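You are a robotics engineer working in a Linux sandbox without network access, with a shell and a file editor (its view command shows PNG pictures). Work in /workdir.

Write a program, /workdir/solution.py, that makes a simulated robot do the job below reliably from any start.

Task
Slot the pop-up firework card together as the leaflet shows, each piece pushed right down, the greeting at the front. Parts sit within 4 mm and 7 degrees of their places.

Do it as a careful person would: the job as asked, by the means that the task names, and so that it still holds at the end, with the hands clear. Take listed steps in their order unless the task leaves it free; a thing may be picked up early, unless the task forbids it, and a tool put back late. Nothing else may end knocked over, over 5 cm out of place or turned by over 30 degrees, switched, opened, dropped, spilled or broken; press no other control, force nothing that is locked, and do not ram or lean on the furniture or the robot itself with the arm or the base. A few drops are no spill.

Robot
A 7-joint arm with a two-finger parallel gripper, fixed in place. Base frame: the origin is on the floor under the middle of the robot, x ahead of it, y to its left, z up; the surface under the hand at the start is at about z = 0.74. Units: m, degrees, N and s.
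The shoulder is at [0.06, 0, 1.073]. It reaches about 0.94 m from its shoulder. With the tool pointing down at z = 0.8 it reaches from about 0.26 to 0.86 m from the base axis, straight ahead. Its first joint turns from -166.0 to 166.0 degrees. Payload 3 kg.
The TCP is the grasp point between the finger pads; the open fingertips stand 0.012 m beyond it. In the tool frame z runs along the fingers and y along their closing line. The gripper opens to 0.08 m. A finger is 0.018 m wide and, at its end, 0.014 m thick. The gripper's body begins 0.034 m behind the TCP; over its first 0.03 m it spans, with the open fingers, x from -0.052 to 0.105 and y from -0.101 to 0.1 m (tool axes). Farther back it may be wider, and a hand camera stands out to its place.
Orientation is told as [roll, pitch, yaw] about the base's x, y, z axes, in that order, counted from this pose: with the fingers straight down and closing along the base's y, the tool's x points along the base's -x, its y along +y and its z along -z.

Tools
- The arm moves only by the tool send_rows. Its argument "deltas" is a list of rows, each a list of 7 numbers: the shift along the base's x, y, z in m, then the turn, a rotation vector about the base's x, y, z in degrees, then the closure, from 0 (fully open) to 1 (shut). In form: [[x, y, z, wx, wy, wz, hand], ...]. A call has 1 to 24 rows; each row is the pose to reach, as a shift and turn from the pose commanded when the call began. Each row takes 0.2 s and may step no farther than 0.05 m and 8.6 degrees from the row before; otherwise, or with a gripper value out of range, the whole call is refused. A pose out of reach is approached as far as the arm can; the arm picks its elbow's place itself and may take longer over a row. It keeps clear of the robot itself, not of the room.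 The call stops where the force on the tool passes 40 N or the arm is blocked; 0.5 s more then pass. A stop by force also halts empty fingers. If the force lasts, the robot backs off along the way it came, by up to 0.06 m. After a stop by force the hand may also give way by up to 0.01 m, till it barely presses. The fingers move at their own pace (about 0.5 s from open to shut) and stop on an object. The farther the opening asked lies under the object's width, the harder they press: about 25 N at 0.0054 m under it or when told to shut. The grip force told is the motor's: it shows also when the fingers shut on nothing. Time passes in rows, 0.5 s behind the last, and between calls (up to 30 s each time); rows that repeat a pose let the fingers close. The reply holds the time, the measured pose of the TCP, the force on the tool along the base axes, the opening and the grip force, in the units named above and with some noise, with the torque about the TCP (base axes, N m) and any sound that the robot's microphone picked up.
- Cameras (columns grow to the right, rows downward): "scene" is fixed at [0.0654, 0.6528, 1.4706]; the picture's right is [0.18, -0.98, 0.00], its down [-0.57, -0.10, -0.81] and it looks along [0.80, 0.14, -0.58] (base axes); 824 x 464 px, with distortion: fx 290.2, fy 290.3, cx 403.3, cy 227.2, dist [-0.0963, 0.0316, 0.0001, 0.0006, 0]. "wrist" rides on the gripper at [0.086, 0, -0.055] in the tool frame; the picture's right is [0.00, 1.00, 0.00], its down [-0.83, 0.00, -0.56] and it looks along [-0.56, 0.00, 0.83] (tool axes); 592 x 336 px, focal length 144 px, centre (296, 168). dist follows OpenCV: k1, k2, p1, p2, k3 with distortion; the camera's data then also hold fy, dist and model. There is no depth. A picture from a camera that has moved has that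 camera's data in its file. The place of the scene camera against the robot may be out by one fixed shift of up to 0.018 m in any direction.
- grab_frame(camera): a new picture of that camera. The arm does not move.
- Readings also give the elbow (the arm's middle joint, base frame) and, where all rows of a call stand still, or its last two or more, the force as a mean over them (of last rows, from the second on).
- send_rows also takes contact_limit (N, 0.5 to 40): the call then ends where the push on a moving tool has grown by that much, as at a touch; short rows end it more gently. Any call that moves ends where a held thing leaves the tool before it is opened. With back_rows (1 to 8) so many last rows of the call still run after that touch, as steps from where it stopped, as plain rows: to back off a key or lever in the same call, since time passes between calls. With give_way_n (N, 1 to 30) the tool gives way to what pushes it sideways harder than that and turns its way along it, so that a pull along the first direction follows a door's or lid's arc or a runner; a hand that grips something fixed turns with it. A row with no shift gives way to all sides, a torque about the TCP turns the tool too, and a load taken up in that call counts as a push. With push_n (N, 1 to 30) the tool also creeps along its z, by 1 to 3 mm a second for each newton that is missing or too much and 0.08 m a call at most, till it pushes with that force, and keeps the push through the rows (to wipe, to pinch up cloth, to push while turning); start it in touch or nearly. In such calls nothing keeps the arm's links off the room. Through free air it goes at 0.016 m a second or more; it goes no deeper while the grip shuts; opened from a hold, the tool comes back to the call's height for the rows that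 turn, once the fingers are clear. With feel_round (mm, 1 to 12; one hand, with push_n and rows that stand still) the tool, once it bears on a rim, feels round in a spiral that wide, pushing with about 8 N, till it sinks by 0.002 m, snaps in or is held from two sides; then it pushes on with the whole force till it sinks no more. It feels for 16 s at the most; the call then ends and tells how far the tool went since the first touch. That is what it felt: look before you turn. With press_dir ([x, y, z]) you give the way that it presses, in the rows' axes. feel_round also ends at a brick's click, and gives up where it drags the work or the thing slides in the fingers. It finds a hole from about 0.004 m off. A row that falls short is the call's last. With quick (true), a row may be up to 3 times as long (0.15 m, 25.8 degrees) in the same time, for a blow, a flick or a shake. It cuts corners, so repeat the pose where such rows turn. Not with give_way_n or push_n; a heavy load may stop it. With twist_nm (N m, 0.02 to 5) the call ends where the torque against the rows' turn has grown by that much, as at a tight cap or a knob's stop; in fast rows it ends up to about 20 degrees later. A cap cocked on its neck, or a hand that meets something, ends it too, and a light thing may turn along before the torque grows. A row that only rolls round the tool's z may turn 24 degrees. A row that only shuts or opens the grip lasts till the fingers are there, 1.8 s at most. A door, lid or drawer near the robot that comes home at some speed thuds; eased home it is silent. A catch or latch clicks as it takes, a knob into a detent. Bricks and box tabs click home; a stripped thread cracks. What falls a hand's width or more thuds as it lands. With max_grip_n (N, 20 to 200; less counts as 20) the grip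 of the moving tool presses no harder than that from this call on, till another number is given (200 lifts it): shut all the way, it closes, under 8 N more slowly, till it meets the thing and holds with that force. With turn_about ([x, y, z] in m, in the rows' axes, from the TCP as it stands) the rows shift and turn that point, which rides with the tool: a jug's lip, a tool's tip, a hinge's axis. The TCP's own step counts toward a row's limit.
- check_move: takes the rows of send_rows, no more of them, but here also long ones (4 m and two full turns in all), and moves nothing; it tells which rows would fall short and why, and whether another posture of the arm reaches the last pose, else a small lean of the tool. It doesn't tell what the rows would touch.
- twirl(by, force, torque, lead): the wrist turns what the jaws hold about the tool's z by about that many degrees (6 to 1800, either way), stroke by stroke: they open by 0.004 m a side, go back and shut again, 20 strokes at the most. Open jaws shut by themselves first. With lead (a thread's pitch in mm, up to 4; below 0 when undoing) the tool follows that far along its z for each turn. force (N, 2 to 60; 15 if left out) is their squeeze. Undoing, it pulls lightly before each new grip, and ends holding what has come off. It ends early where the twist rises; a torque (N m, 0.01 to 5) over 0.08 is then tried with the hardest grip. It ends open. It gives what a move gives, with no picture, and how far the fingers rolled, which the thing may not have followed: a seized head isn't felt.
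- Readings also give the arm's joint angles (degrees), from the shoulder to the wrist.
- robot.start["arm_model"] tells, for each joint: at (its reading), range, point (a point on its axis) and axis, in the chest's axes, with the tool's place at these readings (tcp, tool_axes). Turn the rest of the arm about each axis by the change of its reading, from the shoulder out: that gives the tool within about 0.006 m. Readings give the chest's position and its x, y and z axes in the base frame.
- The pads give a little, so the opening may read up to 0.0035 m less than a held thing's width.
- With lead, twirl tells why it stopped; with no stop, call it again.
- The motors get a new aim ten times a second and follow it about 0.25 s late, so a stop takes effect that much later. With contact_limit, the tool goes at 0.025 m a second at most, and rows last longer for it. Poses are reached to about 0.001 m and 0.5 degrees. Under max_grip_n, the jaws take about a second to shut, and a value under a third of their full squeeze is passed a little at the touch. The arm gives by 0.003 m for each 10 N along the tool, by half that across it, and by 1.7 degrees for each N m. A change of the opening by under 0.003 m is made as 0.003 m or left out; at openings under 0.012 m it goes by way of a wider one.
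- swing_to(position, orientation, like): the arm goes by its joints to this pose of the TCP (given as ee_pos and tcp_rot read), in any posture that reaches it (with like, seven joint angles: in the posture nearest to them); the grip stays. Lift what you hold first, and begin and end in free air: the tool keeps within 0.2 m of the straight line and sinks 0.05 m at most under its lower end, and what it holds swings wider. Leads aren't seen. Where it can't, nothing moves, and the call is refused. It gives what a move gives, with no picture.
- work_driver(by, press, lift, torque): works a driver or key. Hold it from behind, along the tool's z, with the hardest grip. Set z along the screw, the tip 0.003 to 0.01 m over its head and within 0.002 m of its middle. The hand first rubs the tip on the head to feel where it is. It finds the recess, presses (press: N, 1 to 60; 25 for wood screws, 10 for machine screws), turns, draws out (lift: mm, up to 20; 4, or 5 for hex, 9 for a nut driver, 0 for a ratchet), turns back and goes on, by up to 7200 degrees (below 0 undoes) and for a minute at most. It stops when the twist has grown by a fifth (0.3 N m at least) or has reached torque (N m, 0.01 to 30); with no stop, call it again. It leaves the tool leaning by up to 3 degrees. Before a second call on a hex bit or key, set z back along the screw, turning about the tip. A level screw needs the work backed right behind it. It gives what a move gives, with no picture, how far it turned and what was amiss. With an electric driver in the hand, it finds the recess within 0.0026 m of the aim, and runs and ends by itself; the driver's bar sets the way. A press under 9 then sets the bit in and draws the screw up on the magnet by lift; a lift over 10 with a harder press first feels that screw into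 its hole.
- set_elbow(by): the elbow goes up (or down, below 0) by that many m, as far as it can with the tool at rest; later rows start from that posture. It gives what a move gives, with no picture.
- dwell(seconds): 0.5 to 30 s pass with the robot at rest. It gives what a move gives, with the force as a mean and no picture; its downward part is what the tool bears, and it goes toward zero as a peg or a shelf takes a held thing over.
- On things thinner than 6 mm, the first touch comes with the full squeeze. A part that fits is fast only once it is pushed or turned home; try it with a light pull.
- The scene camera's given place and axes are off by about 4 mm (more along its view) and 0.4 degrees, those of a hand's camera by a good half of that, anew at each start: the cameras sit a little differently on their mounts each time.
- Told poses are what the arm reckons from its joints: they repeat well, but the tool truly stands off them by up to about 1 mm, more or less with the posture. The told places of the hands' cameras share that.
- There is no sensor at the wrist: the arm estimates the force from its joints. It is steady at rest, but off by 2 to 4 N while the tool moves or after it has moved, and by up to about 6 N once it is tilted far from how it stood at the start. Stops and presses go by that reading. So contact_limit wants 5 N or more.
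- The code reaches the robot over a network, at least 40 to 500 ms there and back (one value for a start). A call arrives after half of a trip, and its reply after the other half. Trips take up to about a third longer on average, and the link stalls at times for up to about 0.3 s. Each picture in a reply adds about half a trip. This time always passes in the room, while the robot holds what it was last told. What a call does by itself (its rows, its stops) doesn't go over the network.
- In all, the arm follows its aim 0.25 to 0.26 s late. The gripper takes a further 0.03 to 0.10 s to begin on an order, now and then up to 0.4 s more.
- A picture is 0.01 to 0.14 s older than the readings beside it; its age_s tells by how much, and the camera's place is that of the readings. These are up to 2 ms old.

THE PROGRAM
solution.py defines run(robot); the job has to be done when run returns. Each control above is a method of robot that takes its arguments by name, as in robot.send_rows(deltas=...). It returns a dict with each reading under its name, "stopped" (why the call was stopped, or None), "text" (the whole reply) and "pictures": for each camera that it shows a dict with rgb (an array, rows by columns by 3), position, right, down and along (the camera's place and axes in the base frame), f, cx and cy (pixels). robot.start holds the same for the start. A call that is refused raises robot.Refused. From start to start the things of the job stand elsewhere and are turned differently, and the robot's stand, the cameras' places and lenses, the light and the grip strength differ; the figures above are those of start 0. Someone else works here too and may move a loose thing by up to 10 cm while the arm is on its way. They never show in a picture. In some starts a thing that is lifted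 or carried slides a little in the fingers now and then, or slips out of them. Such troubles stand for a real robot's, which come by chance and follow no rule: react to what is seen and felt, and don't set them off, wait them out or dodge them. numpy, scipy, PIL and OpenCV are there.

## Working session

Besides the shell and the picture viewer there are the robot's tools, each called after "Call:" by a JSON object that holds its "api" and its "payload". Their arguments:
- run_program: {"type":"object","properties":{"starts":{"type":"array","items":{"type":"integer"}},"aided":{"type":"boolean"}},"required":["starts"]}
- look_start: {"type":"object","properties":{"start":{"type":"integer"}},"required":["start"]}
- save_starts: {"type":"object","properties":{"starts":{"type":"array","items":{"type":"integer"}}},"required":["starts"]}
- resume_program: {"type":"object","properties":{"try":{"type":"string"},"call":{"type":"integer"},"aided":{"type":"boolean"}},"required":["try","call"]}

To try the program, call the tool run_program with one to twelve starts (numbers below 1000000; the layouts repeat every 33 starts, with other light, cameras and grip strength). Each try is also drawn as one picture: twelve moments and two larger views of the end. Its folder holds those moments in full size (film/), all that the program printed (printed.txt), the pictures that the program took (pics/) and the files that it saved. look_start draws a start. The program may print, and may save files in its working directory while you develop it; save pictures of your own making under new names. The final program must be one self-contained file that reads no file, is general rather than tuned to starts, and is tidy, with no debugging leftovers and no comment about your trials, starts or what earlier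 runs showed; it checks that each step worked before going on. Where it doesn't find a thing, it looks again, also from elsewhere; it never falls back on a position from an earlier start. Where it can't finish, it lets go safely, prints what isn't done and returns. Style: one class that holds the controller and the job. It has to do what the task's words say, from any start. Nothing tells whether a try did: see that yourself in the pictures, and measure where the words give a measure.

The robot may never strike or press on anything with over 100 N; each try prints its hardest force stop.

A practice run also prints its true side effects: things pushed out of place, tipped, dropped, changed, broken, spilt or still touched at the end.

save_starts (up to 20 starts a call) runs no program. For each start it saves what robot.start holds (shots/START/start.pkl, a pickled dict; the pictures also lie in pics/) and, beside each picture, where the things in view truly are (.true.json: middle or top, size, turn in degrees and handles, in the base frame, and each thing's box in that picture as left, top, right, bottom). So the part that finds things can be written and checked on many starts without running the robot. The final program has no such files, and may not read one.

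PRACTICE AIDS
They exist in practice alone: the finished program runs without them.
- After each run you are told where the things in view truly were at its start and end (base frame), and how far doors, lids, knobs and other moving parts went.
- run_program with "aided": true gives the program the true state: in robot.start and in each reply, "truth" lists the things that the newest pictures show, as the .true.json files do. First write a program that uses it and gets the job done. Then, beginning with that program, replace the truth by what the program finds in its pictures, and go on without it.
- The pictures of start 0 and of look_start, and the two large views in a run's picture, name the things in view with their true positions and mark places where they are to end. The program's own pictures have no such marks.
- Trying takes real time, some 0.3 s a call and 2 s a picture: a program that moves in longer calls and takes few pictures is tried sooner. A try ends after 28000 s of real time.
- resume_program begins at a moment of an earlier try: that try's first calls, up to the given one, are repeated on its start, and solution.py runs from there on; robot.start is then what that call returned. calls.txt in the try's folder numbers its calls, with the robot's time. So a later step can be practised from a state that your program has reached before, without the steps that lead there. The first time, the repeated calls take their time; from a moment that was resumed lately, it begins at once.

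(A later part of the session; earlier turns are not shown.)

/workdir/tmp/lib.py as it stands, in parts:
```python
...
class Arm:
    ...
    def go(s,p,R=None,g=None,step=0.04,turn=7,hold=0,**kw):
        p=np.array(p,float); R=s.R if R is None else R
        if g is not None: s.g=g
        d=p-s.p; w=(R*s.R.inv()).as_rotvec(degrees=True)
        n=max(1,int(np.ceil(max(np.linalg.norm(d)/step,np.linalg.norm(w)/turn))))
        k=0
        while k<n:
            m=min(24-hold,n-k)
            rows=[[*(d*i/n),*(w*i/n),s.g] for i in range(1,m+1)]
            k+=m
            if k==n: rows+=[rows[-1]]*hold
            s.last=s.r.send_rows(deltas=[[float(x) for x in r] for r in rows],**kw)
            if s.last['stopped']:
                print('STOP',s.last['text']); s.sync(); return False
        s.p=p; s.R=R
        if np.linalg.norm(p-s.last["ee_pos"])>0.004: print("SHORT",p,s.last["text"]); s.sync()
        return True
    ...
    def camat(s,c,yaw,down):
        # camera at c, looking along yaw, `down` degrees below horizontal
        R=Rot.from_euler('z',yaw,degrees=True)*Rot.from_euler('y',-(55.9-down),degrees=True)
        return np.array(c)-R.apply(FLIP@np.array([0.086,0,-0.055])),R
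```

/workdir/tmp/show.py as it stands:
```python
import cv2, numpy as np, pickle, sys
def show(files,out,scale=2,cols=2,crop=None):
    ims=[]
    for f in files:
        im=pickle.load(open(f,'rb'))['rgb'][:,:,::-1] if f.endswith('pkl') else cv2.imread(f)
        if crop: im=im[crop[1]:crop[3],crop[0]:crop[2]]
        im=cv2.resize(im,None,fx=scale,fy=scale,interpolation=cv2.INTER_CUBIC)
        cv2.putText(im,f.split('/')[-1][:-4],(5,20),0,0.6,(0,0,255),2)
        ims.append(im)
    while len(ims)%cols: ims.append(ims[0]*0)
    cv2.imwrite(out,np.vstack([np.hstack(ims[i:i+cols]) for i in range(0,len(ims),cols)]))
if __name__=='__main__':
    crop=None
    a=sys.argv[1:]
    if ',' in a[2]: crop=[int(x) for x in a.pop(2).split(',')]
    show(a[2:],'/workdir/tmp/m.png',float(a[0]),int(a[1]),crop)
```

View /workdir/tmp/m.png

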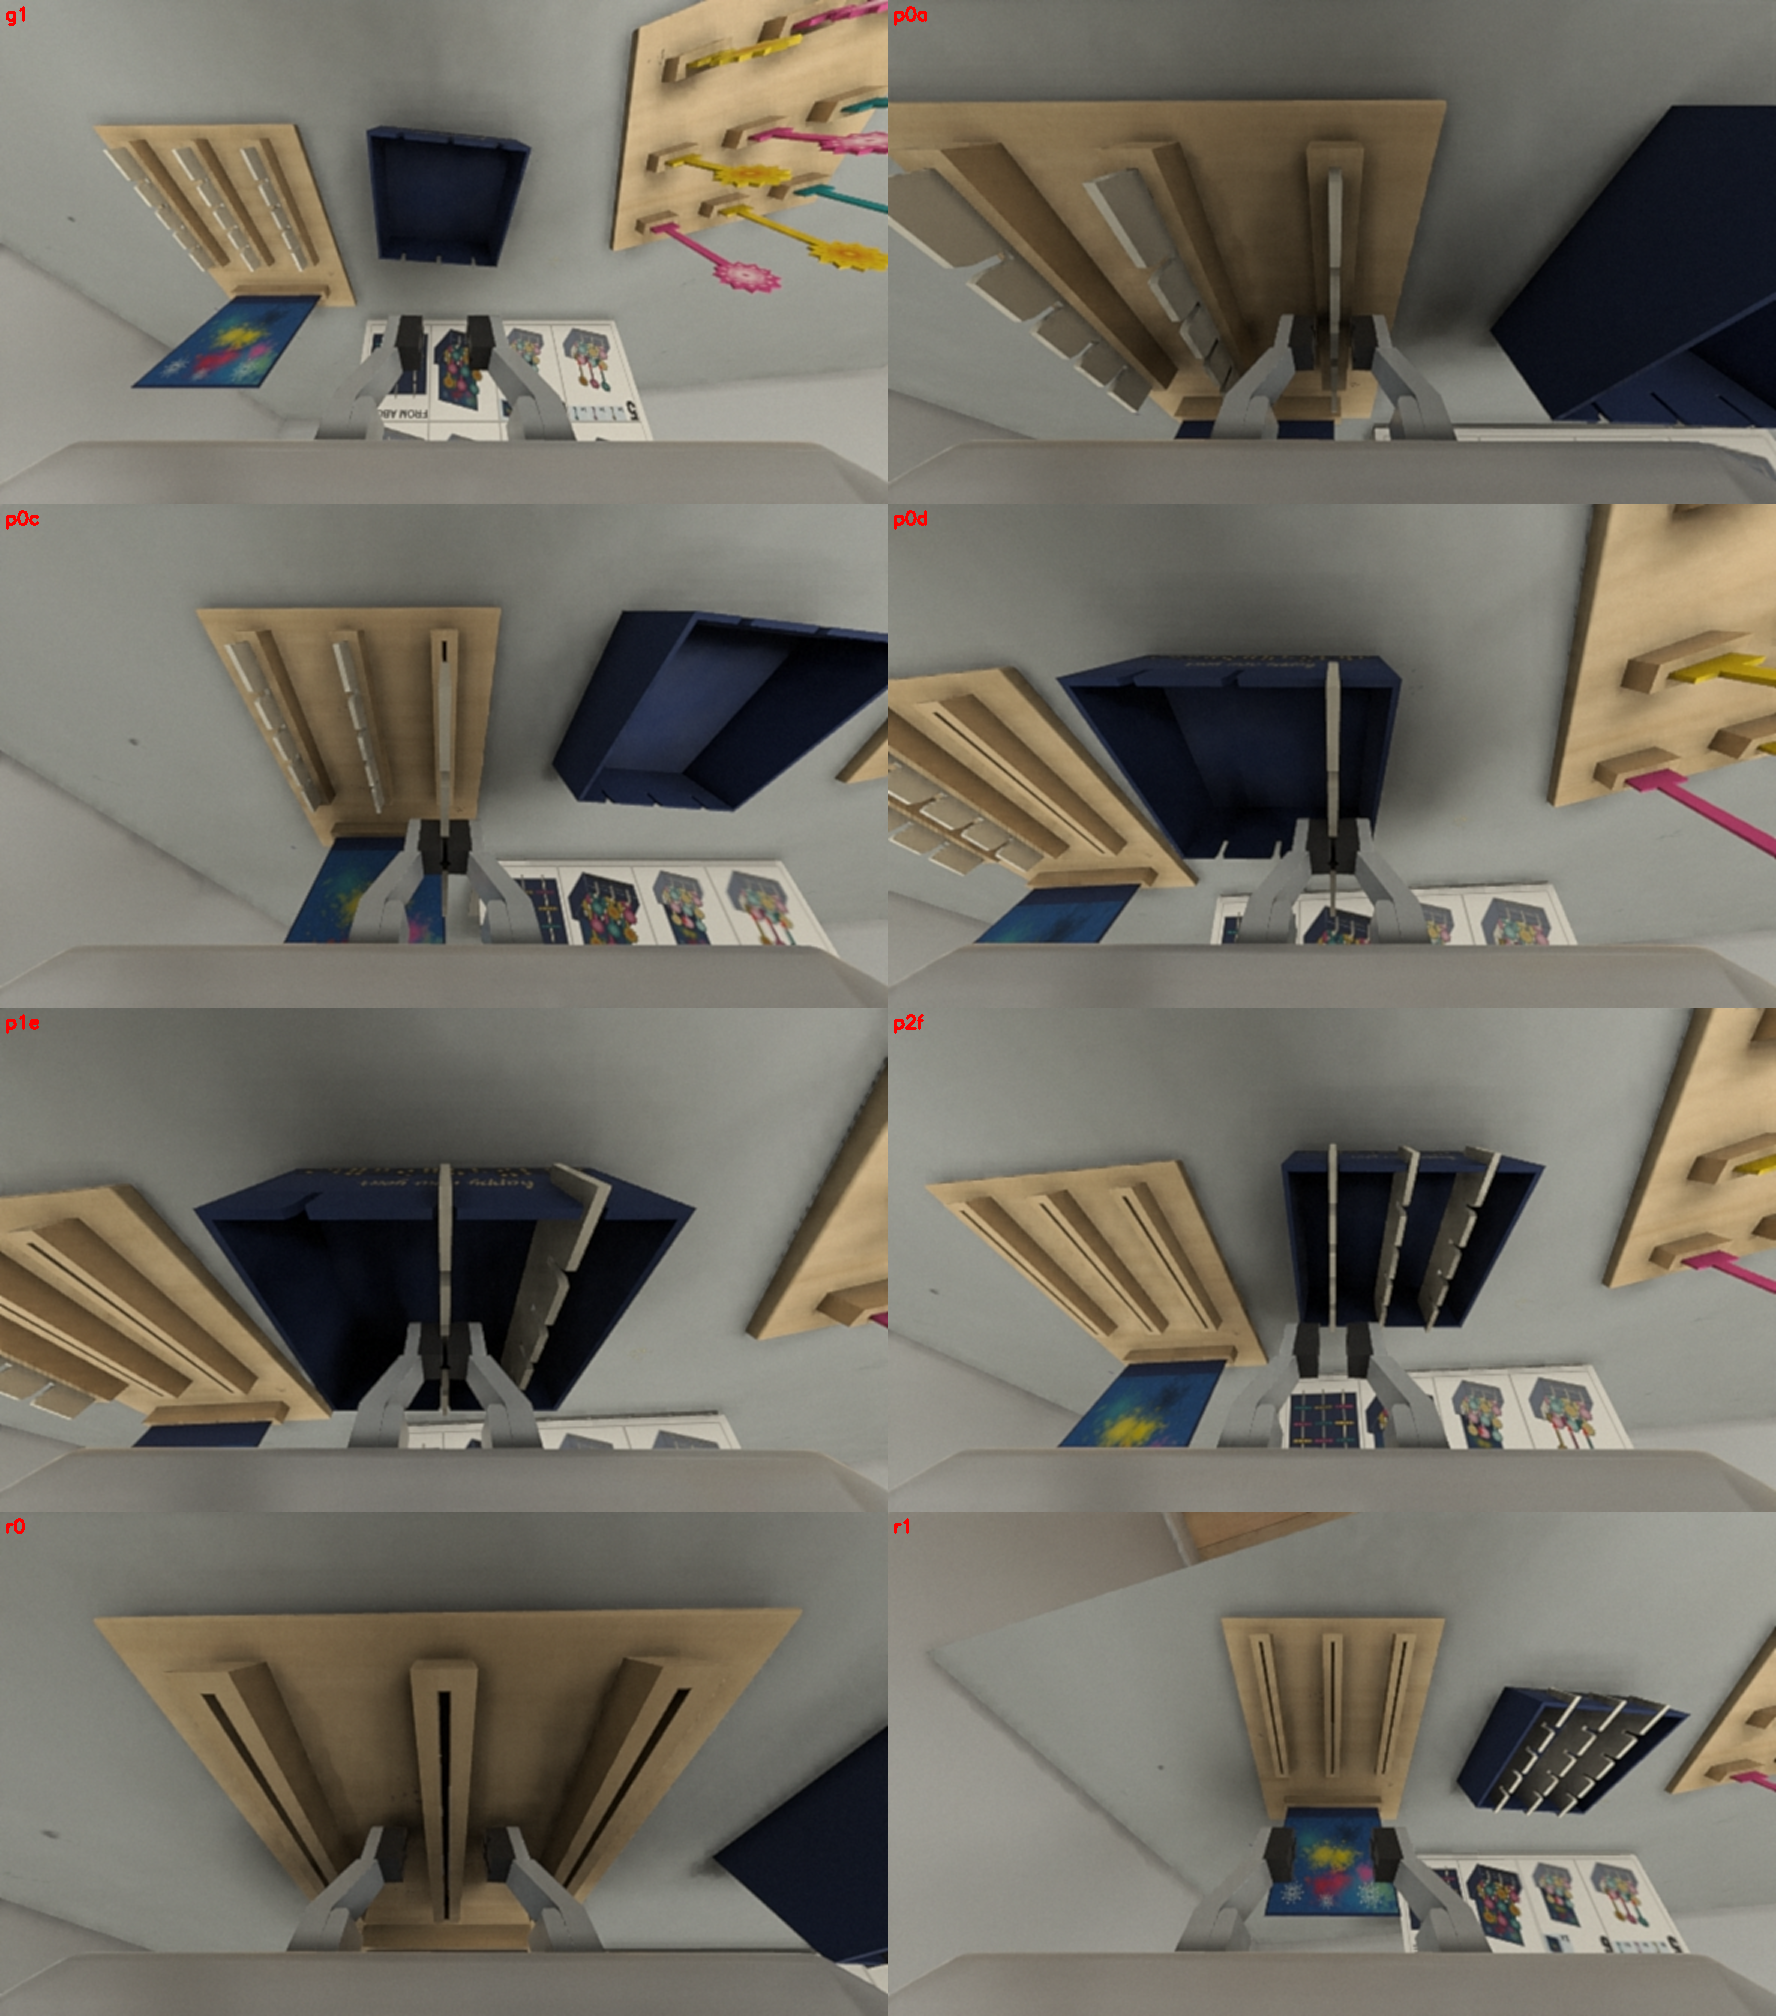

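```bash
cd /workdir; python3 tmp/show.py 4 9 271,80,321,300 runs/006_start6/p{0,1,2}{b,c,d}.pkl
```

```text
(no output)
```

View /workdir/tmp/m.png

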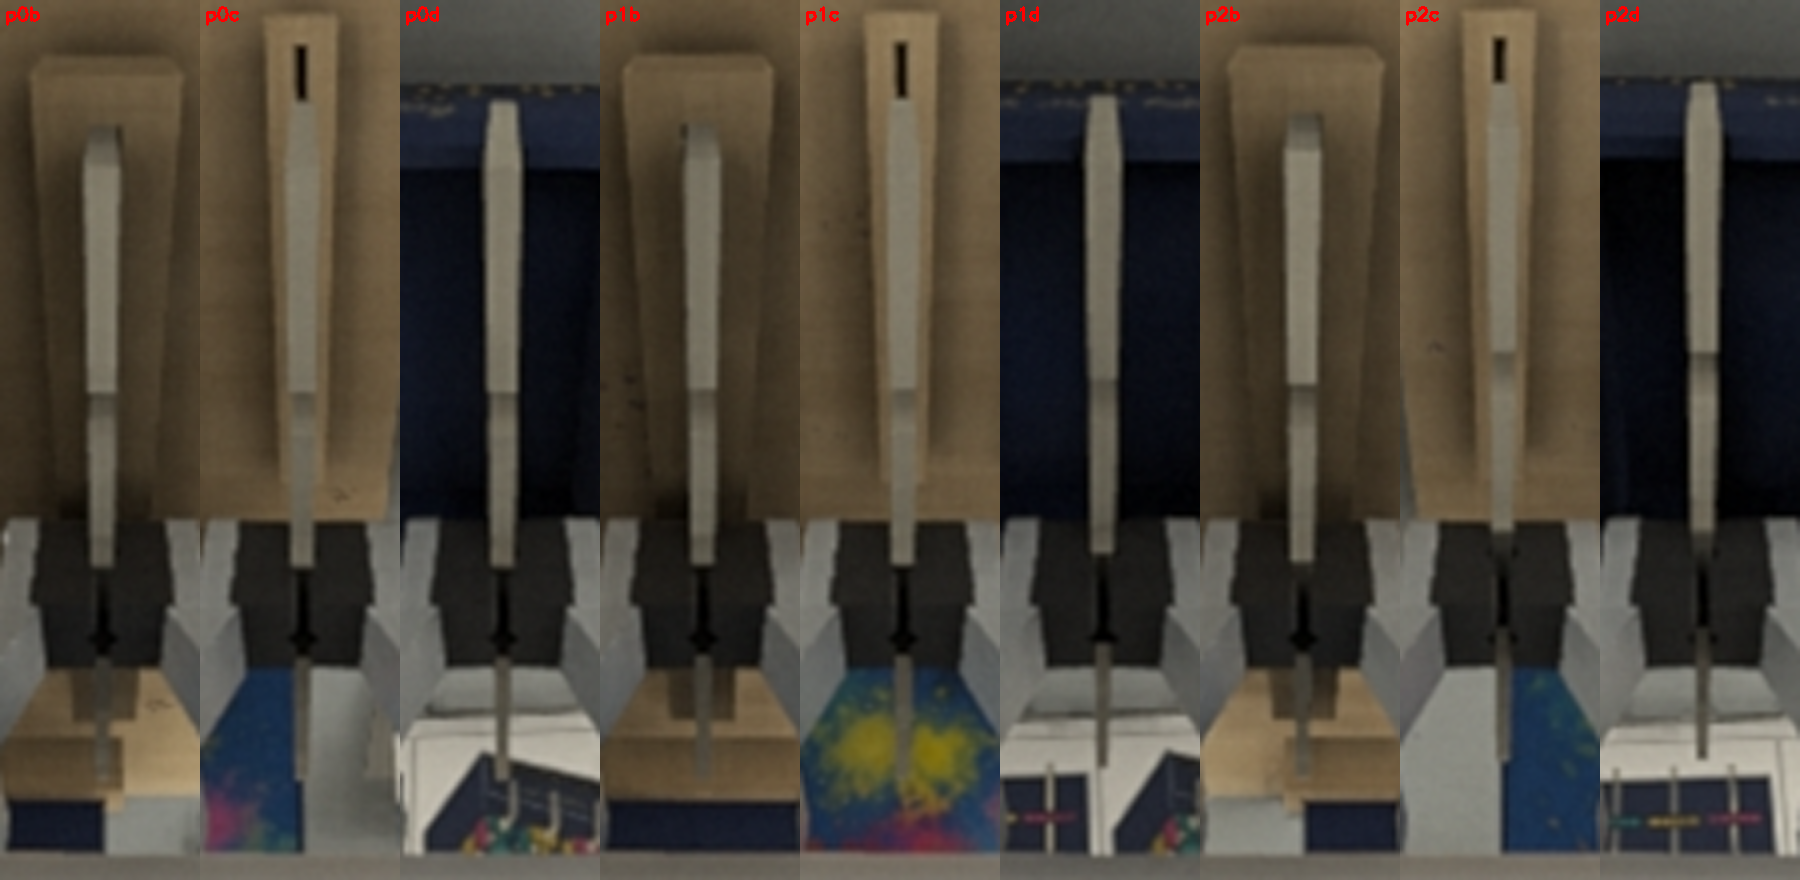

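```bash
cd /workdir; tail -2 runs/006_start6/calls.txt; sed -i 's/if np.linalg.norm(p-s.last\["ee_pos"\])>0.004: print("SHORT",p,s.last\["text"\]); s.sync()/if np.linalg.norm(p-s.last["ee_pos"])>0.012: print("SHORT",p,s.last["text"]); s.sync()/' tmp/lib.py; cat tmp/lib.py > solution.py; cat >> solution.py <<'E'
def dirv(a): return np.array([np.cos(np.radians(a)),np.sin(np.radians(a)),0])
def Z(a): return Rot.from_euler('z',a,degrees=True)
def run(robot):
    a=Arm(robot)
    def tr(o):
        T={}
        for t in o['truth']: T.setdefault(t['name'],[]).append(t)
        return T
    def rep(n):
        L=a.last; print(n,L['ee_pos'],L['tcp_rot'],'F',L['wrist_force'],L['finger_gap'],L['stopped'])
    up=np.array([0,0,1.]); G=lambda w:1-w/0.08
    T=tr(robot.grab_frame(camera='scene'))
    B=np.array([0.5705,0.3,0]); by=-62
    M=np.array([0.362,0.504,0]); my=-38
    jobs=[(0,-1,-1),(1,-1,0),(-1,-1,1),(1,0,-1),(-1,0,0),(0,0,1),(-1,1,-1),(1,1,0),(0,1,1),None]
    def near(o,p):
        t=min([t for t in o['truth'] if 'firework' in t['name'] or 'backdrop' in t['name']],key=lambda t:np.linalg.norm(np.array(t['centre'])[:2]-p[:2]))
        return t['name'][:6],(np.array(t['centre'])-p).round(4),t['yaw'],t['tilt'],t['foot_top_z']
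    def snap(n):
        pic=a.snap(n); print('   ',n,near(pic,np.array(a.last['ee_pos'])))
    for i,j in enumerate(jobs):
        if j:
            u,v,c=j; h=0.0895+0.026*v
            t=min([t for t in T[['short','medium','tall'][v+1]+' firework cut-out']],key=lambda t:np.linalg.norm(np.array(t['centre'])[:2]-(M+dirv(my)*0.066*u+dirv(my+90)*0.075*v)[:2]))
            S=np.array(t['centre']); S[2]=0; sy=my+180; P=B+dirv(by)*0.04*c+dirv(by+90)*(-0.013+0.026*v); d=0.006
        else:
            t=T['night sky backdrop'][0]; S=np.array(t['centre']); S[2]=0; sy=t['yaw']+180; h=0.138; P=B+dirv(by+90)*0.039; d=0.01
        z=0.749+h-d
        a.go([*a.p[:2],0.95]); a.go(S+up*0.95,Z(sy),g=G(0.018)); a.go(S+up*(z+0.035),hold=1); snap(f'q{i}h'); a.go(S+up*z,hold=2); snap(f'q{i}a')
        a.go(a.p,g=1,hold=2); rep('grip'); snap(f'q{i}b')
        a.go(a.p+up*0.02,step=0.005); a.go(a.p+up*0.13); snap(f'q{i}c')
        a.go(P+up*(z+0.15),Z(by+180)); a.go(P+up*(z+0.055),hold=2); rep('hover'); snap(f'q{i}d')
        a.go(P+up*(z+0.009),step=0.004,contact_limit=8); rep('down'); print('   expected',z+0.013); snap(f'q{i}e')
        a.go(a.p,g=G(0.012),hold=3); a.go(a.p+up*0.05); snap(f'q{i}f')
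    a.go([*a.p[:2],0.97]); a.go(B+up*0.97-dirv(by+90)*0.06,Z(by+90)); a.go(B+up*0.88-dirv(by+90)*0.1); a.snap('end')
E
```

```text
125 142.1 s send_rows
126 142.1 s grab_frame
```

Call:
{"api": "resume_program", "payload": {"try": "runs/006_start6", "call": 126, "aided": true}}

```text
start 6: the program ran to its end; ended at 352 s after 195 calls; force stops 0; side effects: none; picture: runs/007_start6/film.png
truly, at the start (base frame, m): pop-up card base middle [0.57, 0.3, 0.765], turned 146.0 degrees; slotted card strut middle [0.68, 0.161, 0.763], turned 33.0 degrees; slotted card strut middle [0.713, 0.111, 0.763], turned 33.0 degrees; slotted card strut middle [0.746, 0.061, 0.763], turned 33.0 degrees; short firework cut-out middle [0.316, 0.445, 0.781], turned -38.0 degrees; short firework cut-out middle [0.368, 0.405, 0.781], turned -38.0 degrees; short firework cut-out middle [0.264, 0.486, 0.781], turned -38.0 degrees; medium firework cut-out middle [0.414, 0.464, 0.794], turned -38.0 degrees; medium firework cut-out middle [0.31, 0.545, 0.794], turned -38.0 degrees; medium firework cut-out middle [0.362, 0.504, 0.794], turned -38.0 degrees; tall firework cut-out middle [0.358, 0.606, 0.807], turned -38.0 degrees; tall firework cut-out middle [0.462, 0.524, 0.807], turned -38.0 degrees; tall firework cut-out middle [0.41, 0.565, 0.807], turned -38.0 degrees; night sky backdrop middle [0.815, 0.178, 0.818], turned -57.0 degrees; cut-out board middle [0.362, 0.504, 0.751], turned -38.0 degrees; pop-up card leaflet middle [0.792, 0.538, 0.873], turned -57.0 degrees
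truly, at the end (base frame, m): pop-up card base middle [0.57, 0.3, 0.765], turned -62.0 degrees; slotted card strut middle [0.552, 0.335, 0.776], turned 28.0 degrees; slotted card strut middle [0.57, 0.3, 0.776], turned 28.0 degrees; slotted card strut middle [0.589, 0.264, 0.776], turned 28.0 degrees; short firework cut-out middle [0.519, 0.315, 0.798], turned -62.0 degrees; short firework cut-out middle [0.536, 0.281, 0.798], turned -62.0 degrees; short firework cut-out middle [0.555, 0.246, 0.798], turned -62.0 degrees; medium firework cut-out middle [0.541, 0.329, 0.811], turned -62.0 degrees; medium firework cut-out middle [0.558, 0.296, 0.811], turned -62.0 degrees; medium firework cut-out middle [0.576, 0.261, 0.811], turned -62.0 degrees; tall firework cut-out middle [0.565, 0.337, 0.824], turned -62.0 degrees; tall firework cut-out middle [0.584, 0.302, 0.824], turned -62.0 degrees; tall firework cut-out middle [0.603, 0.267, 0.824], turned -62.0 degrees; night sky backdrop middle [0.605, 0.318, 0.835], turned -62.0 degrees; strut board middle [0.699, 0.101, 0.751], turned -57.0 degrees; cut-out board middle [0.363, 0.506, 0.751], turned -38.0 degrees
56]
tcp_rot: [-0.1, -0.1, 118.0]
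wrist_force: [-0.3, -0.4, 3.4]
moment: [0.16, -0.24, 0.05]
finger_gap: 0.003
finger_force: 26.0
joint angles: [4.8, 26.9, 22.4, 115.0, -15.2, 40.9, -81.4]
elbow: [0.2681, 0.0491, 1.3201]
joints allow a turn about the tool's z of: [240.0, -150.0]
chest position: [-0.0001, 0.0, 1.0729]
chest axes: [[1.0, 0.0, 0.0001], [0.0, 1.0, 0.0], [-0.0001, 0.0, 1.0]]
stopped in row 12: the force on the tool changed by as much as was asked; the commanded pose now lies on the row's line, as far along as the tool got
down [0.6013, 0.2705, 0.8756] [-0.1, -0.1, 118.0] F [-0.3, -0.4, 3.4] 0.003 stopped in row 12: the force on the tool changed by as much as was asked; the commanded pose now lies on the row's line, as far along as the tool got
   expected 0.8715
    q8e ('tall f', array([-0.0003,  0.0015, -0.0516]), -62.0, 0, [0.766, 0.882])
    q8f ('tall f', array([-0.0028, -0.0005, -0.1017]), -62.0, 5, [0.766, 0.881])
    q9h ('night ', array([ 0.0007, -0.0004, -0.0937]), -57.0, 3, [0.749, 0.887])
    q9a ('night ', array([ 0.001 ,  0.0002, -0.0582]), -57.0, 3, [0.749, 0.887])
grip [0.7711, 0.1475, 0.877] [0.1, -0.3, 122.9] F [-1.5, -1.3, -0.4] 0.003 None
    q9b ('night ', array([-0.0001, -0.0005, -0.059 ]), -57.0, 0, [0.749, 0.887])
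    q9c ('night ', array([ 0.0002,  0.0002, -0.0589]), -57.0, 0, [0.899, 1.037])
hover [0.6043, 0.3183, 0.9314] [-0.2, 0.0, 117.9] F [-0.1, -0.2, -0.3] 0.003 None
    q9d ('night ', array([ 0.0007, -0.0003, -0.0594]), -62.0, 0, [0.803, 0.942])
STOP clock: 343.7
ee_pos: [0.605, 0.318, 0.894]
tcp_rot: [-0.1, 0.0, 117.9]
wrist_force: [-0.4, -0.5, 2.3]
moment: [0.19, -0.13, 0.06]
finger_gap: 0.003
finger_force: 25.6
joint angles: [8.1, 28.9, 23.7, 108.7, -15.8, 45.4, -77.5]
elbow: [0.272, 0.064, 1.3129]
joints allow a turn about the tool's z of: [240.0, -150.0]
chest position: [-0.0002, 0.0, 1.0729]
chest axes: [[1.0, 0.0, 0.0001], [0.0, 1.0, 0.0], [-0.0001, 0.0, 1.0]]
stopped in row 12: the force on the tool changed by as much as was asked; the commanded pose now lies on the row's line, as far along as the tool got
down [0.605, 0.318, 0.894] [-0.1, 0.0, 117.9] F [-0.4, -0.5, 2.3] 0.003 stopped in row 12: the force on the tool changed by as much as was asked; the commanded pose now lies on the row's line, as far along as the tool got
   expected 0.89
    q9e ('night ', array([ 0.   ,  0.   , -0.059]), -62.0, 0, [0.766, 0.904])
    q9f ('night ', array([ 5.000e-04, -1.000e-04, -1.082e-01]), -62.0, 0, [0.766, 0.904])
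```

```bash
cd /workdir; grep -E '^(down|   expected|    q.[bcdef])' runs/007_start6/printed.txt | sed 's/stopped in row.*//; s/array//' | cut -c1-120 | grep -v 'q.c'; python3 tmp/show.py 1.5 2 runs/007_start6/{q0h,q0d,q4d,q7d,q9h,q9d,q9f,end}.pkl
```

```text
    q0b ('short ', ([-0.0003,  0.0003, -0.0249]), -38.0, 0, [0.749, 0.813])
    q0d ('short ', ([ 0.0002,  0.0007, -0.025 ]), -62.0, 0, [0.804, 0.868])
down [0.5177, 0.3171, 0.8227] [0.0, 0.1, 118.1] F [0.5, -0.1, 3.0] 0.003 
   expected 0.8195
    q0e ('short ', ([ 0.0003,  0.0009, -0.0247]), -62.0, 0, [0.766, 0.83])
    q0f ('short ', ([ 0.0006,  0.0012, -0.0751]), -62.0, 0, [0.766, 0.829])
    q1b ('short ', ([-0.0002,  0.    , -0.026 ]), -38.0, 1, [0.749, 0.813])
    q1d ('short ', ([ 0.    , -0.0003, -0.0263]), -62.0, 0, [0.803, 0.867])
down [0.5365, 0.2815, 0.824] [0.0, 0.1, 118.0] F [-0.3, 0.7, 1.7] 0.0025 
   expected 0.8195
    q1e ('short ', ([-0.0005,  0.0005, -0.026 ]), -62.0, 0, [0.766, 0.829])
    q1f ('short ', ([ 0.0001,  0.0005, -0.0763]), -62.0, 0, [0.766, 0.83])
    q2b ('short ', ([-0.0003,  0.0006, -0.0251]), -38.0, 0, [0.749, 0.813])
    q2d ('short ', ([-0.0002, -0.0002, -0.0256]), -62.0, 0, [0.804, 0.868])
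down [0.5551, 0.2463, 0.8231] [-0.1, -0.1, 118.1] F [-1.2, 0.1, 2.9] 0.003 
   expected 0.8195
    q2e ('short ', ([-0.0001, -0.0003, -0.0251]), -62.0, 0, [0.766, 0.83])
    q2f ('short ', ([ 0.0012, -0.0004, -0.075 ]), -62.0, 1, [0.766, 0.83])
    q3b ('medium', ([ 0.0008, -0.0002, -0.0384]), -38.0, 0, [0.749, 0.839])
    q3d ('medium', ([ 0.0004, -0.0009, -0.0383]), -62.0, 0, [0.804, 0.894])
down [0.5401, 0.329, 0.8492] [0.2, 0.0, 117.9] F [1.1, 0.3, 1.3] 0.003 
   expected 0.8455
    q3e ('medium', ([-0.0001, -0.001 , -0.0382]), -62.0, 0, [0.766, 0.856])
    q3f ('medium', ([-0.0006, -0.0007, -0.0879]), -62.0, 2, [0.766, 0.856])
    q4b ('medium', ([ 0.0002, -0.0001, -0.0382]), -38.0, 0, [0.749, 0.839])
    q4d ('medium', ([ 0.0001, -0.0002, -0.0385]), -62.0, 0, [0.804, 0.894])
down [0.5588, 0.2952, 0.849] [-0.2, -0.1, 118.0] F [-0.5, -0.1, 2.2] 0.003 
   expected 0.8455
    q4e ('medium', ([ 0.0002, -0.0002, -0.038 ]), -62.0, 0, [0.766, 0.856])
    q4f ('medium', ([ 0.0005,  0.0011, -0.0884]), -62.0, 0, [0.766, 0.856])
    q5b ('medium', ([-0.0001,  0.001 , -0.0386]), -38.0, 1, [0.749, 0.839])
    q5d ('medium', ([-0.0005,  0.0003, -0.0392]), -62.0, 0, [0.803, 0.893])
down [0.5785, 0.2577, 0.85] [0.1, 0.1, 118.0] F [0.2, -0.6, 0.5] 0.0025 
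   expected 0.8455
    q5e ('medium', ([-0.0005,  0.0003, -0.039 ]), -62.0, 0, [0.766, 0.856])
    q5f ('medium', ([ 0.0007,  0.0007, -0.0883]), -62.0, 0, [0.766, 0.856])
    q6b ('tall f', ([ 0.    , -0.0004, -0.0515]), -38.0, 1, [0.749, 0.865])
    q6d ('tall f', ([ 0.0005, -0.0001, -0.0513]), -62.0, 0, [0.804, 0.919])
down [0.5623, 0.3416, 0.8754] [0.2, 0.1, 118.2] F [-0.4, -0.2, 0.0] 0.003 
   expected 0.8715
    q6e ('tall f', ([-0.0003, -0.0006, -0.0514]), -62.0, 0, [0.766, 0.882])
    q6f ('tall f', ([-1.000e-04, -5.000e-04, -1.014e-01]), -62.0, 0, [0.766, 0.881])
    q7b ('tall f', ([-0.0006,  0.0008, -0.0514]), -38.0, 0, [0.749, 0.865])
    q7d ('tall f', ([ 0.0003,  0.0013, -0.0512]), -62.0, 0, [0.804, 0.919])
down [0.582, 0.3061, 0.8752] [0.0, 0.0, 117.9] F [0.2, -0.5, 2.5] 0.003 
   expected 0.8715
    q7e ('tall f', ([ 0.    ,  0.0009, -0.0512]), -62.0, 0, [0.766, 0.882])
    q7f ('tall f', ([-0.0017,  0.0051, -0.1004]), -62.0, 6, [0.764, 0.883])
    q8b ('tall f', ([-0.0013,  0.0013, -0.0515]), -38.0, 0, [0.749, 0.865])
    q8d ('tall f', ([-0.0001,  0.0014, -0.0518]), -62.0, 0, [0.803, 0.919])
down [0.6013, 0.2705, 0.8756] [-0.1, -0.1, 118.0] F [-0.3, -0.4, 3.4] 0.003 
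   expected 0.8715
    q8e ('tall f', ([-0.0003,  0.0015, -0.0516]), -62.0, 0, [0.766, 0.882])
    q8f ('tall f', ([-0.0028, -0.0005, -0.1017]), -62.0, 5, [0.766, 0.881])
    q9b ('night ', ([-0.0001, -0.0005, -0.059 ]), -57.0, 0, [0.749, 0.887])
    q9d ('night ', ([ 0.0007, -0.0003, -0.0594]), -62.0, 0, [0.803, 0.942])
down [0.605, 0.318, 0.894] [-0.1, 0.0, 117.9] F [-0.4, -0.5, 2.3] 0.003 
   expected 0.89
    q9e ('night ', ([ 0.   ,  0.   , -0.059]), -62.0, 0, [0.766, 0.904])
    q9f ('night ', ([ 5.000e-04, -1.000e-04, -1.082e-01]), -62.0, 0, [0.766, 0.904])
```

View /workdir/tmp/m.png

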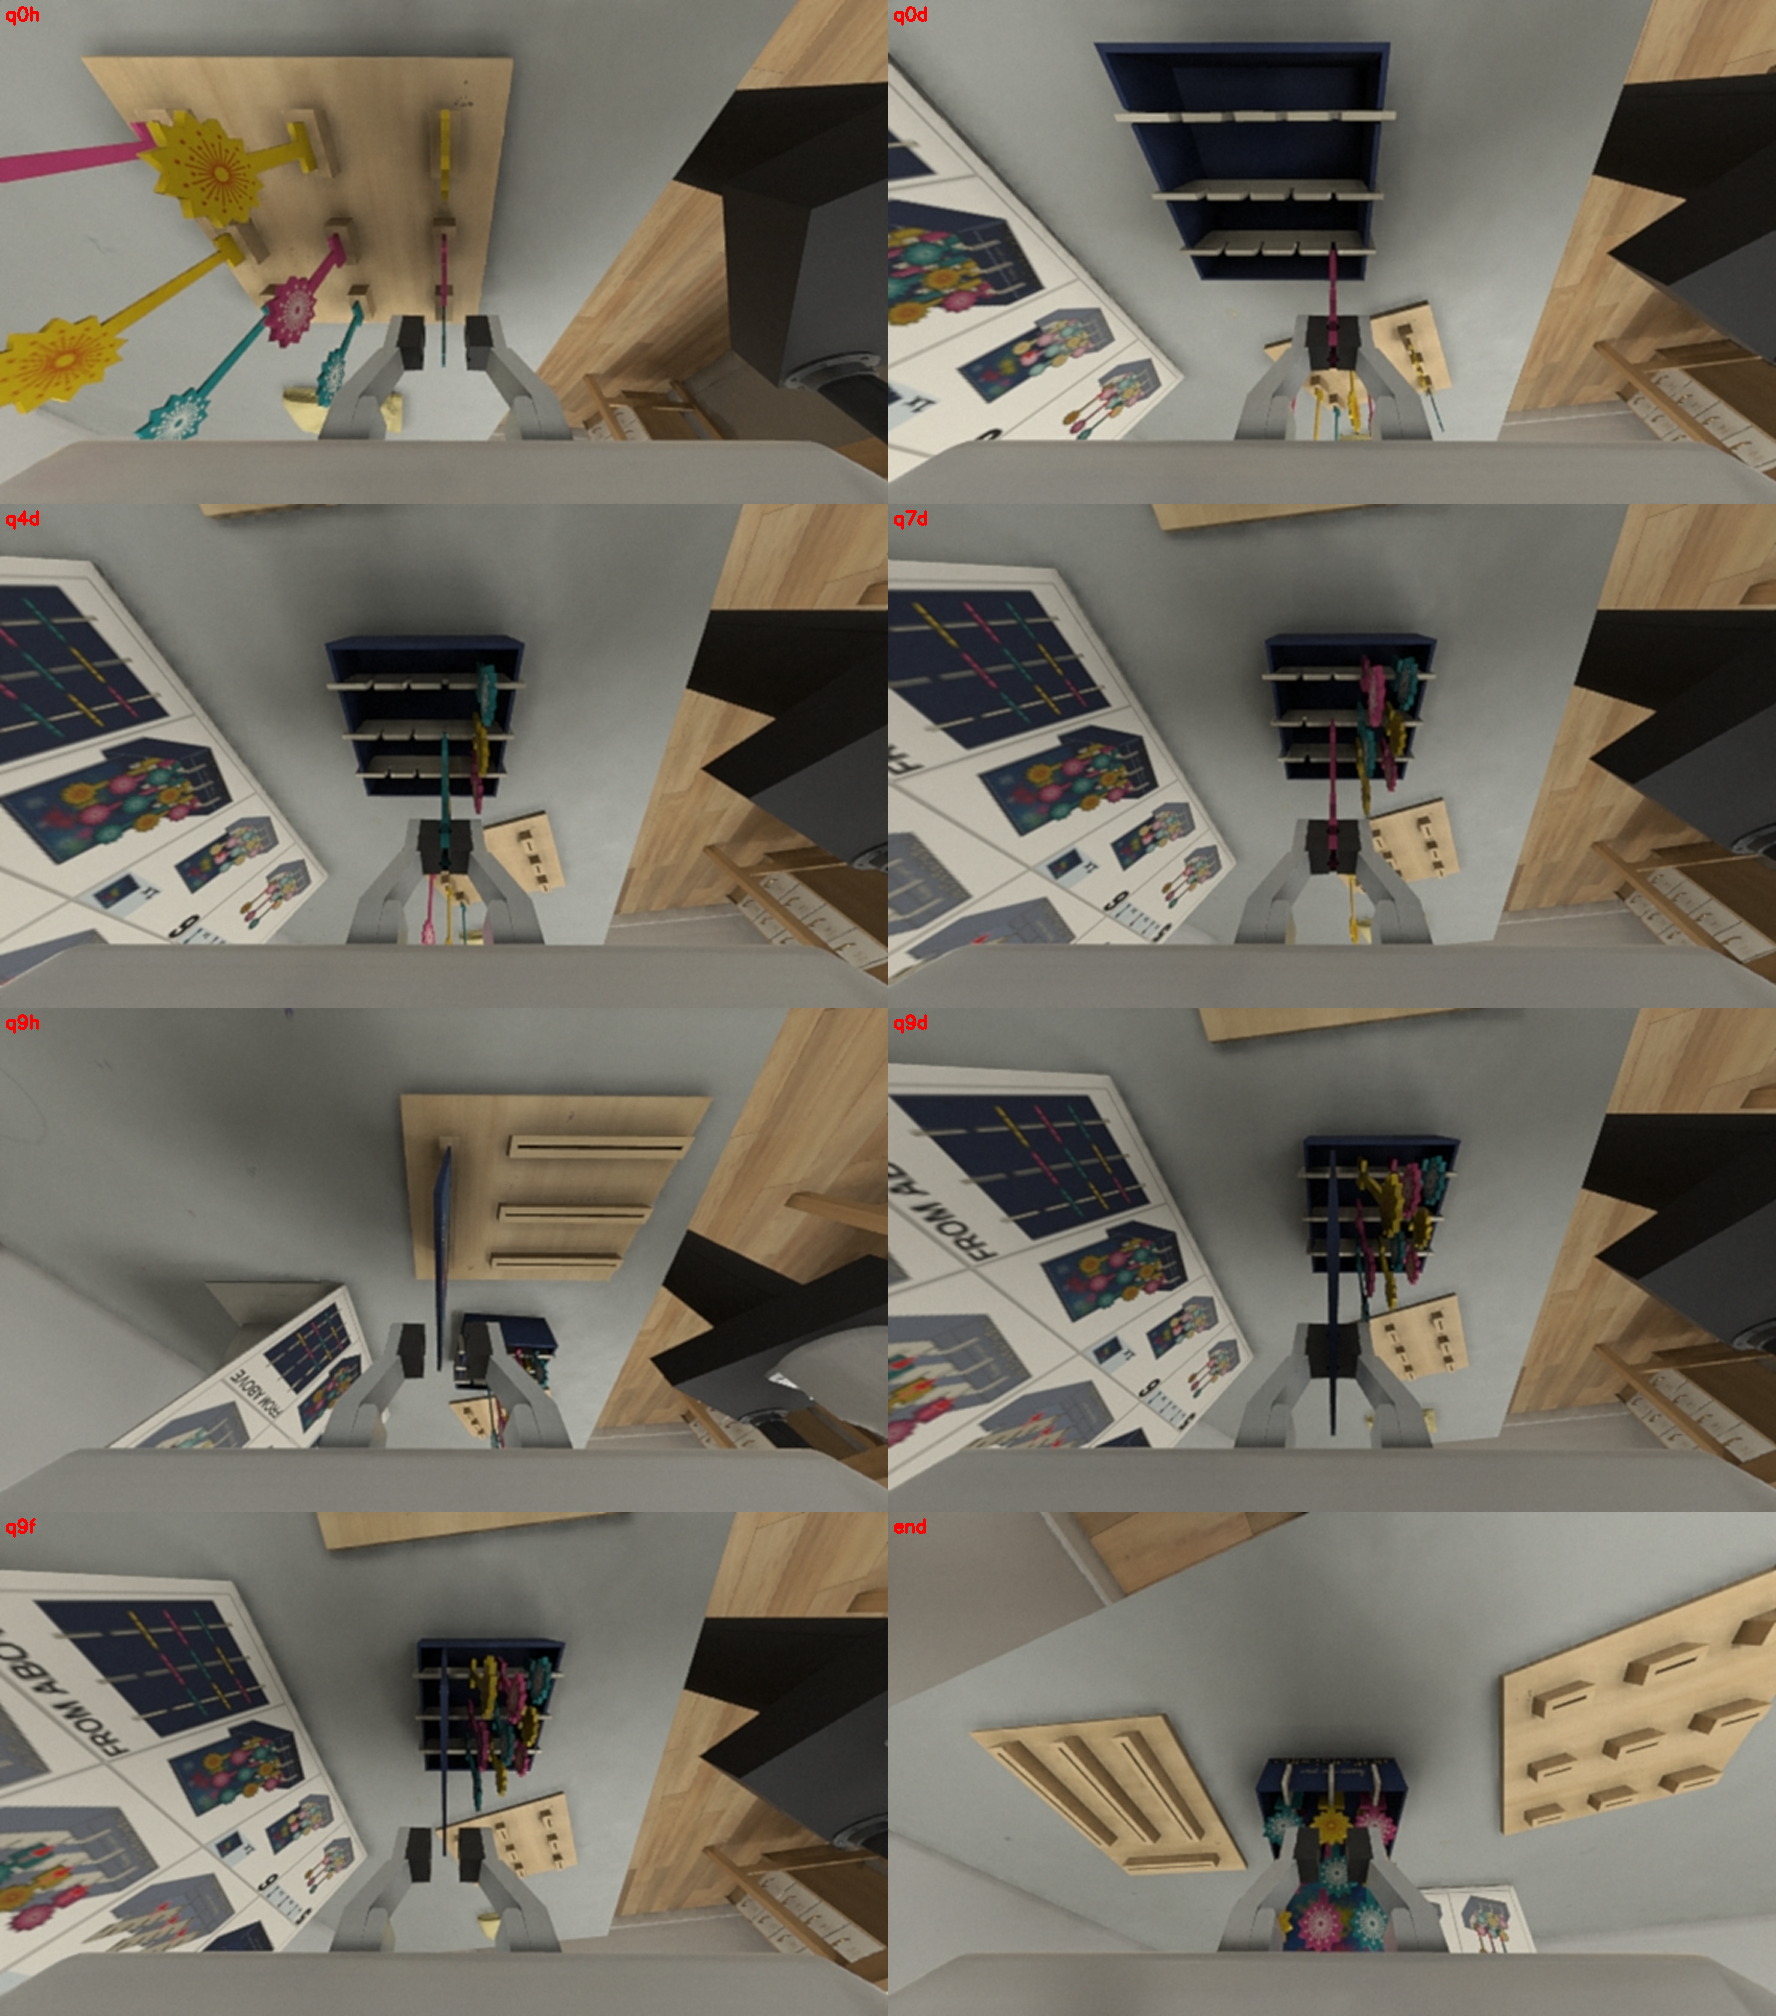

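```bash
cd /workdir; cat > tmp/lean.py <<'E'
import pickle,numpy as np,glob
def dirv(a): return np.array([np.cos(np.radians(a)),np.sin(np.radians(a)),0])
names=[f'q{i}{c}' for i in range(10) for c in 'habcdef']+['end']
for n in names:
    p=pickle.load(open(f'runs/007_start6/{n}.pkl','rb'))
    b=[t for t in p['truth'] if 'base' in t['name']]
    B=np.array([0.5703,0.3,0]); o=[]
    for t in p['truth']:
        if 'firework' in t['name']:
            d=np.array(t['centre'])-B; x,y=d@dirv(-62)*1e3,d@dirv(28)*1e3
            if abs(x)<60 and abs(y)<60 and t['foot_top_z'][0]<0.77:
                c=round(x/40); r=round((y+13)/26); o.append((r,c,f"{x-40*c:+.0f},{y+13-26*r:+.0f}/{t['tilt']}"))
    if n[-1] in 'hdfe': print(n,' '.join(f'{s:9s}' for r,c,s in sorted(o)))
E
python3 tmp/lean.py
```

```text
q0h 
q0d 
q0e -0,+1/0  
q0f -0,+1/0  
q1h -0,+1/0  
q1d -0,+1/0  
q1e -0,+1/0   -0,+0/0  
q1f -0,+1/0   -0,+0/0  
q2h -0,+1/0   -0,+0/0  
q2d -0,+1/0   -0,+0/0  
q2e -0,+1/0   -0,+0/0   +0,+0/0  
q2f -0,+1/0   -0,+0/0   +0,+0/1  
q3h -0,+1/0   -0,+0/0   +0,+0/1  
q3d -0,+1/0   -0,+0/0   +0,+0/1  
q3e +1,-1/0   -0,+0/0   +0,+0/0   +1,-1/0  
q3f +1,-1/0   -0,+0/0   +0,+0/0   +1,-1/2  
q4h +1,-1/0   -0,+0/0   +0,+0/0   +1,-1/2  
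q4d +1,-1/0   -0,+0/0   +0,+0/0   +1,-1/2  
q4e -0,-0/0   -0,+0/0   +0,+0/0   +1,-1/2   -1,+1/0  
q4f -0,-0/0   -0,+0/0   +0,+0/0   +1,-1/1   -1,+1/0  
q5h -0,-0/0   -0,+0/0   +0,+0/0   +1,+1/1   -1,+1/0  
q5d -0,-0/0   -0,+0/0   +0,+0/0   +0,-0/0   -1,+1/0  
q5e +1,-1/0   -0,+0/0   +0,+0/0   +1,-1/0   -1,+1/0   +1,+0/0  
q5f +1,-1/0   -0,+0/0   +0,+0/0   +1,-1/0   -1,+1/0   +1,+0/0  
q6h +1,-1/0   -0,+0/0   +0,+0/0   +1,-1/0   -1,+1/0   +1,+0/0  
q6d +1,-1/0   -0,+0/0   +0,+0/0   +1,-1/0   -1,+1/0   +1,+0/0  
q6e +1,-1/0   -0,+0/0   +0,+0/0   +0,-0/0   -1,+1/0   +1,+0/0   -0,-1/0  
q6f +1,-1/0   -0,+0/0   +0,+0/0   +0,-0/0   -1,+1/0   +1,+0/0   -0,-1/0  
q7h +1,-1/0   -0,+0/0   +0,+0/0   +0,-0/0   -1,+1/0   +1,+0/0   -0,-1/0  
q7d +1,-1/0   -0,+0/0   +0,+0/0   +0,-0/0   -1,+1/0   +1,+0/0   -0,-1/0  
q7e +1,-1/0   -0,+0/0   +0,+0/0   +0,-0/0   -2,+0/3   +1,+0/0   -0,-1/0   -1,+1/0  
q7f -1,+0/4   -0,+0/0   +0,+0/0   -6,-0/9   -4,+1/5   +1,+0/0   -8,-0/9   -5,+1/6  
q8h -1,+0/4   -0,+0/0   +0,+0/0   -6,-0/9   -4,+1/5   +1,+0/0   -8,-0/9   -5,+1/6  
q8d -1,+0/4   -0,+0/0   +0,+0/0   -6,-0/9   -4,+1/5   +1,+0/0   -8,-0/9   -5,+1/6  
q8e -1,+0/4   -0,+0/0   -0,+1/0   -6,-0/9   -4,+1/6   -0,+1/0   -8,-0/9   -5,+1/6   -1,+1/0  
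q8f -1,+0/4   -0,+0/0   +0,+0/0   -6,-0/9   -4,+1/6   +1,+0/0   -8,-0/9   -5,+1/6   -1,-3/5  
q9h -1,+0/4   -0,+0/0   +0,+0/0   -6,-0/9   -4,+1/6   +1,+0/0   -8,-0/9   -5,+1/6   -1,-3/5  
q9d -1,+0/4   -0,+0/0   +0,+0/0   -6,-0/9   -4,+1/6   +1,+0/0   -8,-0/9   -5,+1/6   -1,-3/5  
q9e +0,+1/0   +1,-0/0   +0,+0/1   +5,-0/6   +4,+0/7   +5,-0/7   +6,+0/6   +7,-0/7   +1,-4/5  
q9f +3,+1/5   +1,-0/0   +0,+0/0   +1,+1/0   -2,+0/4   -3,-0/5   +5,-0/5   +5,+0/5   +4,+0/5  
end +3,+1/5   +1,-0/0   +0,+0/0   +1,+1/0   -2,+0/4   -3,-0/5   +5,-0/5   +5,+0/5   +4,+0/5  
```

```bash
cd /workdir; tail -1 runs/007_start6/calls.txt; cat tmp/lib.py > solution.py; cat >> solution.py <<'E'
def dirv(a): return np.array([np.cos(np.radians(a)),np.sin(np.radians(a)),0])
def Z(a): return Rot.from_euler('z',a,degrees=True)
def run(robot):
    a=Arm(robot)
    up=np.array([0,0,1.]); G=lambda w:1-w/0.08
    B=np.array([0.5703,0.3,0]); by=-62
    def state(n):
        p=a.snap(n); o={}
        for t in p['truth']:
            if 'firework' in t['name']:
                d=np.array(t['centre'])-B; x,y=d@dirv(-62)*1e3,d@dirv(28)*1e3
                c=round(x/40); r=round((y+13)/26); o[r,c]=(x-40*c,y+13-26*r,t['tilt'])
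        print(n,' '.join('%+.0f,%+.0f/%d  '%o[k] for k in sorted(o)),[t['tilt'] for t in p['truth'] if 'backd' in t['name']]); return o
    a.go(a.p+up*0.08,g=1)
    for n,(y,z,dn) in enumerate([(-0.12,0.96,62),(-0.09,0.97,70),(-0.03,1.02,80)]):
        p,R=a.camat(B+dirv(28)*y+up*z,28,dn); a.g=0; a.go(p,R,hold=1); o=state(f'v{n}')
    a.g=1
    for r,c in [(1,-1),(1,0),(1,1),(0,1),(0,0),(-1,-1)]:
        x,y,t=o[r,c]; h=0.0895+0.026*r; k=(h-0.012)/(h/2-0.012)*0.9
        P=B+dirv(by)*0.04*c+dirv(by+90)*(-0.013+0.026*r)+up*(0.766+h)
        off=(dirv(by)*x+dirv(by+90)*y)*1e-3*k
        R=Z(28)*Rot.from_euler('y',-15 if r<1 else 0,degrees=True)
        tip=R.apply([0,0,0.012])
        a.go(P+off+tip+up*0.04,R); a.go(P+off+tip+up*0.005,hold=1); f0=a.last['wrist_force'][2]
        for dz in (0.001,0,-0.001,-0.002,-0.003,-0.004):
            a.go(P+off+tip+up*dz,hold=1); print('  ',dz,round(a.last['ee_pos'][2]-tip[2]-P[2],4),a.last['wrist_force'])
            if a.last['wrist_force'][2]-f0>4: break
        a.go(a.p-off,step=0.001,hold=1); state(f'w{r}{c}a')
        a.go(a.p+up*0.008,step=0.001); a.go(a.p+up*0.04); o=state(f'w{r}{c}b')
    a.go(a.p+up*0.08)
    for n,(y,z,dn) in enumerate([(-0.12,0.96,62),(-0.09,0.97,70),(-0.03,1.02,80)]):
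        p,R=a.camat(B+dirv(28)*y+up*z,28,dn); a.g=0; a.go(p,R,hold=1); o=state(f'x{n}')
E
```

```text
321 351.9 s grab_frame
```

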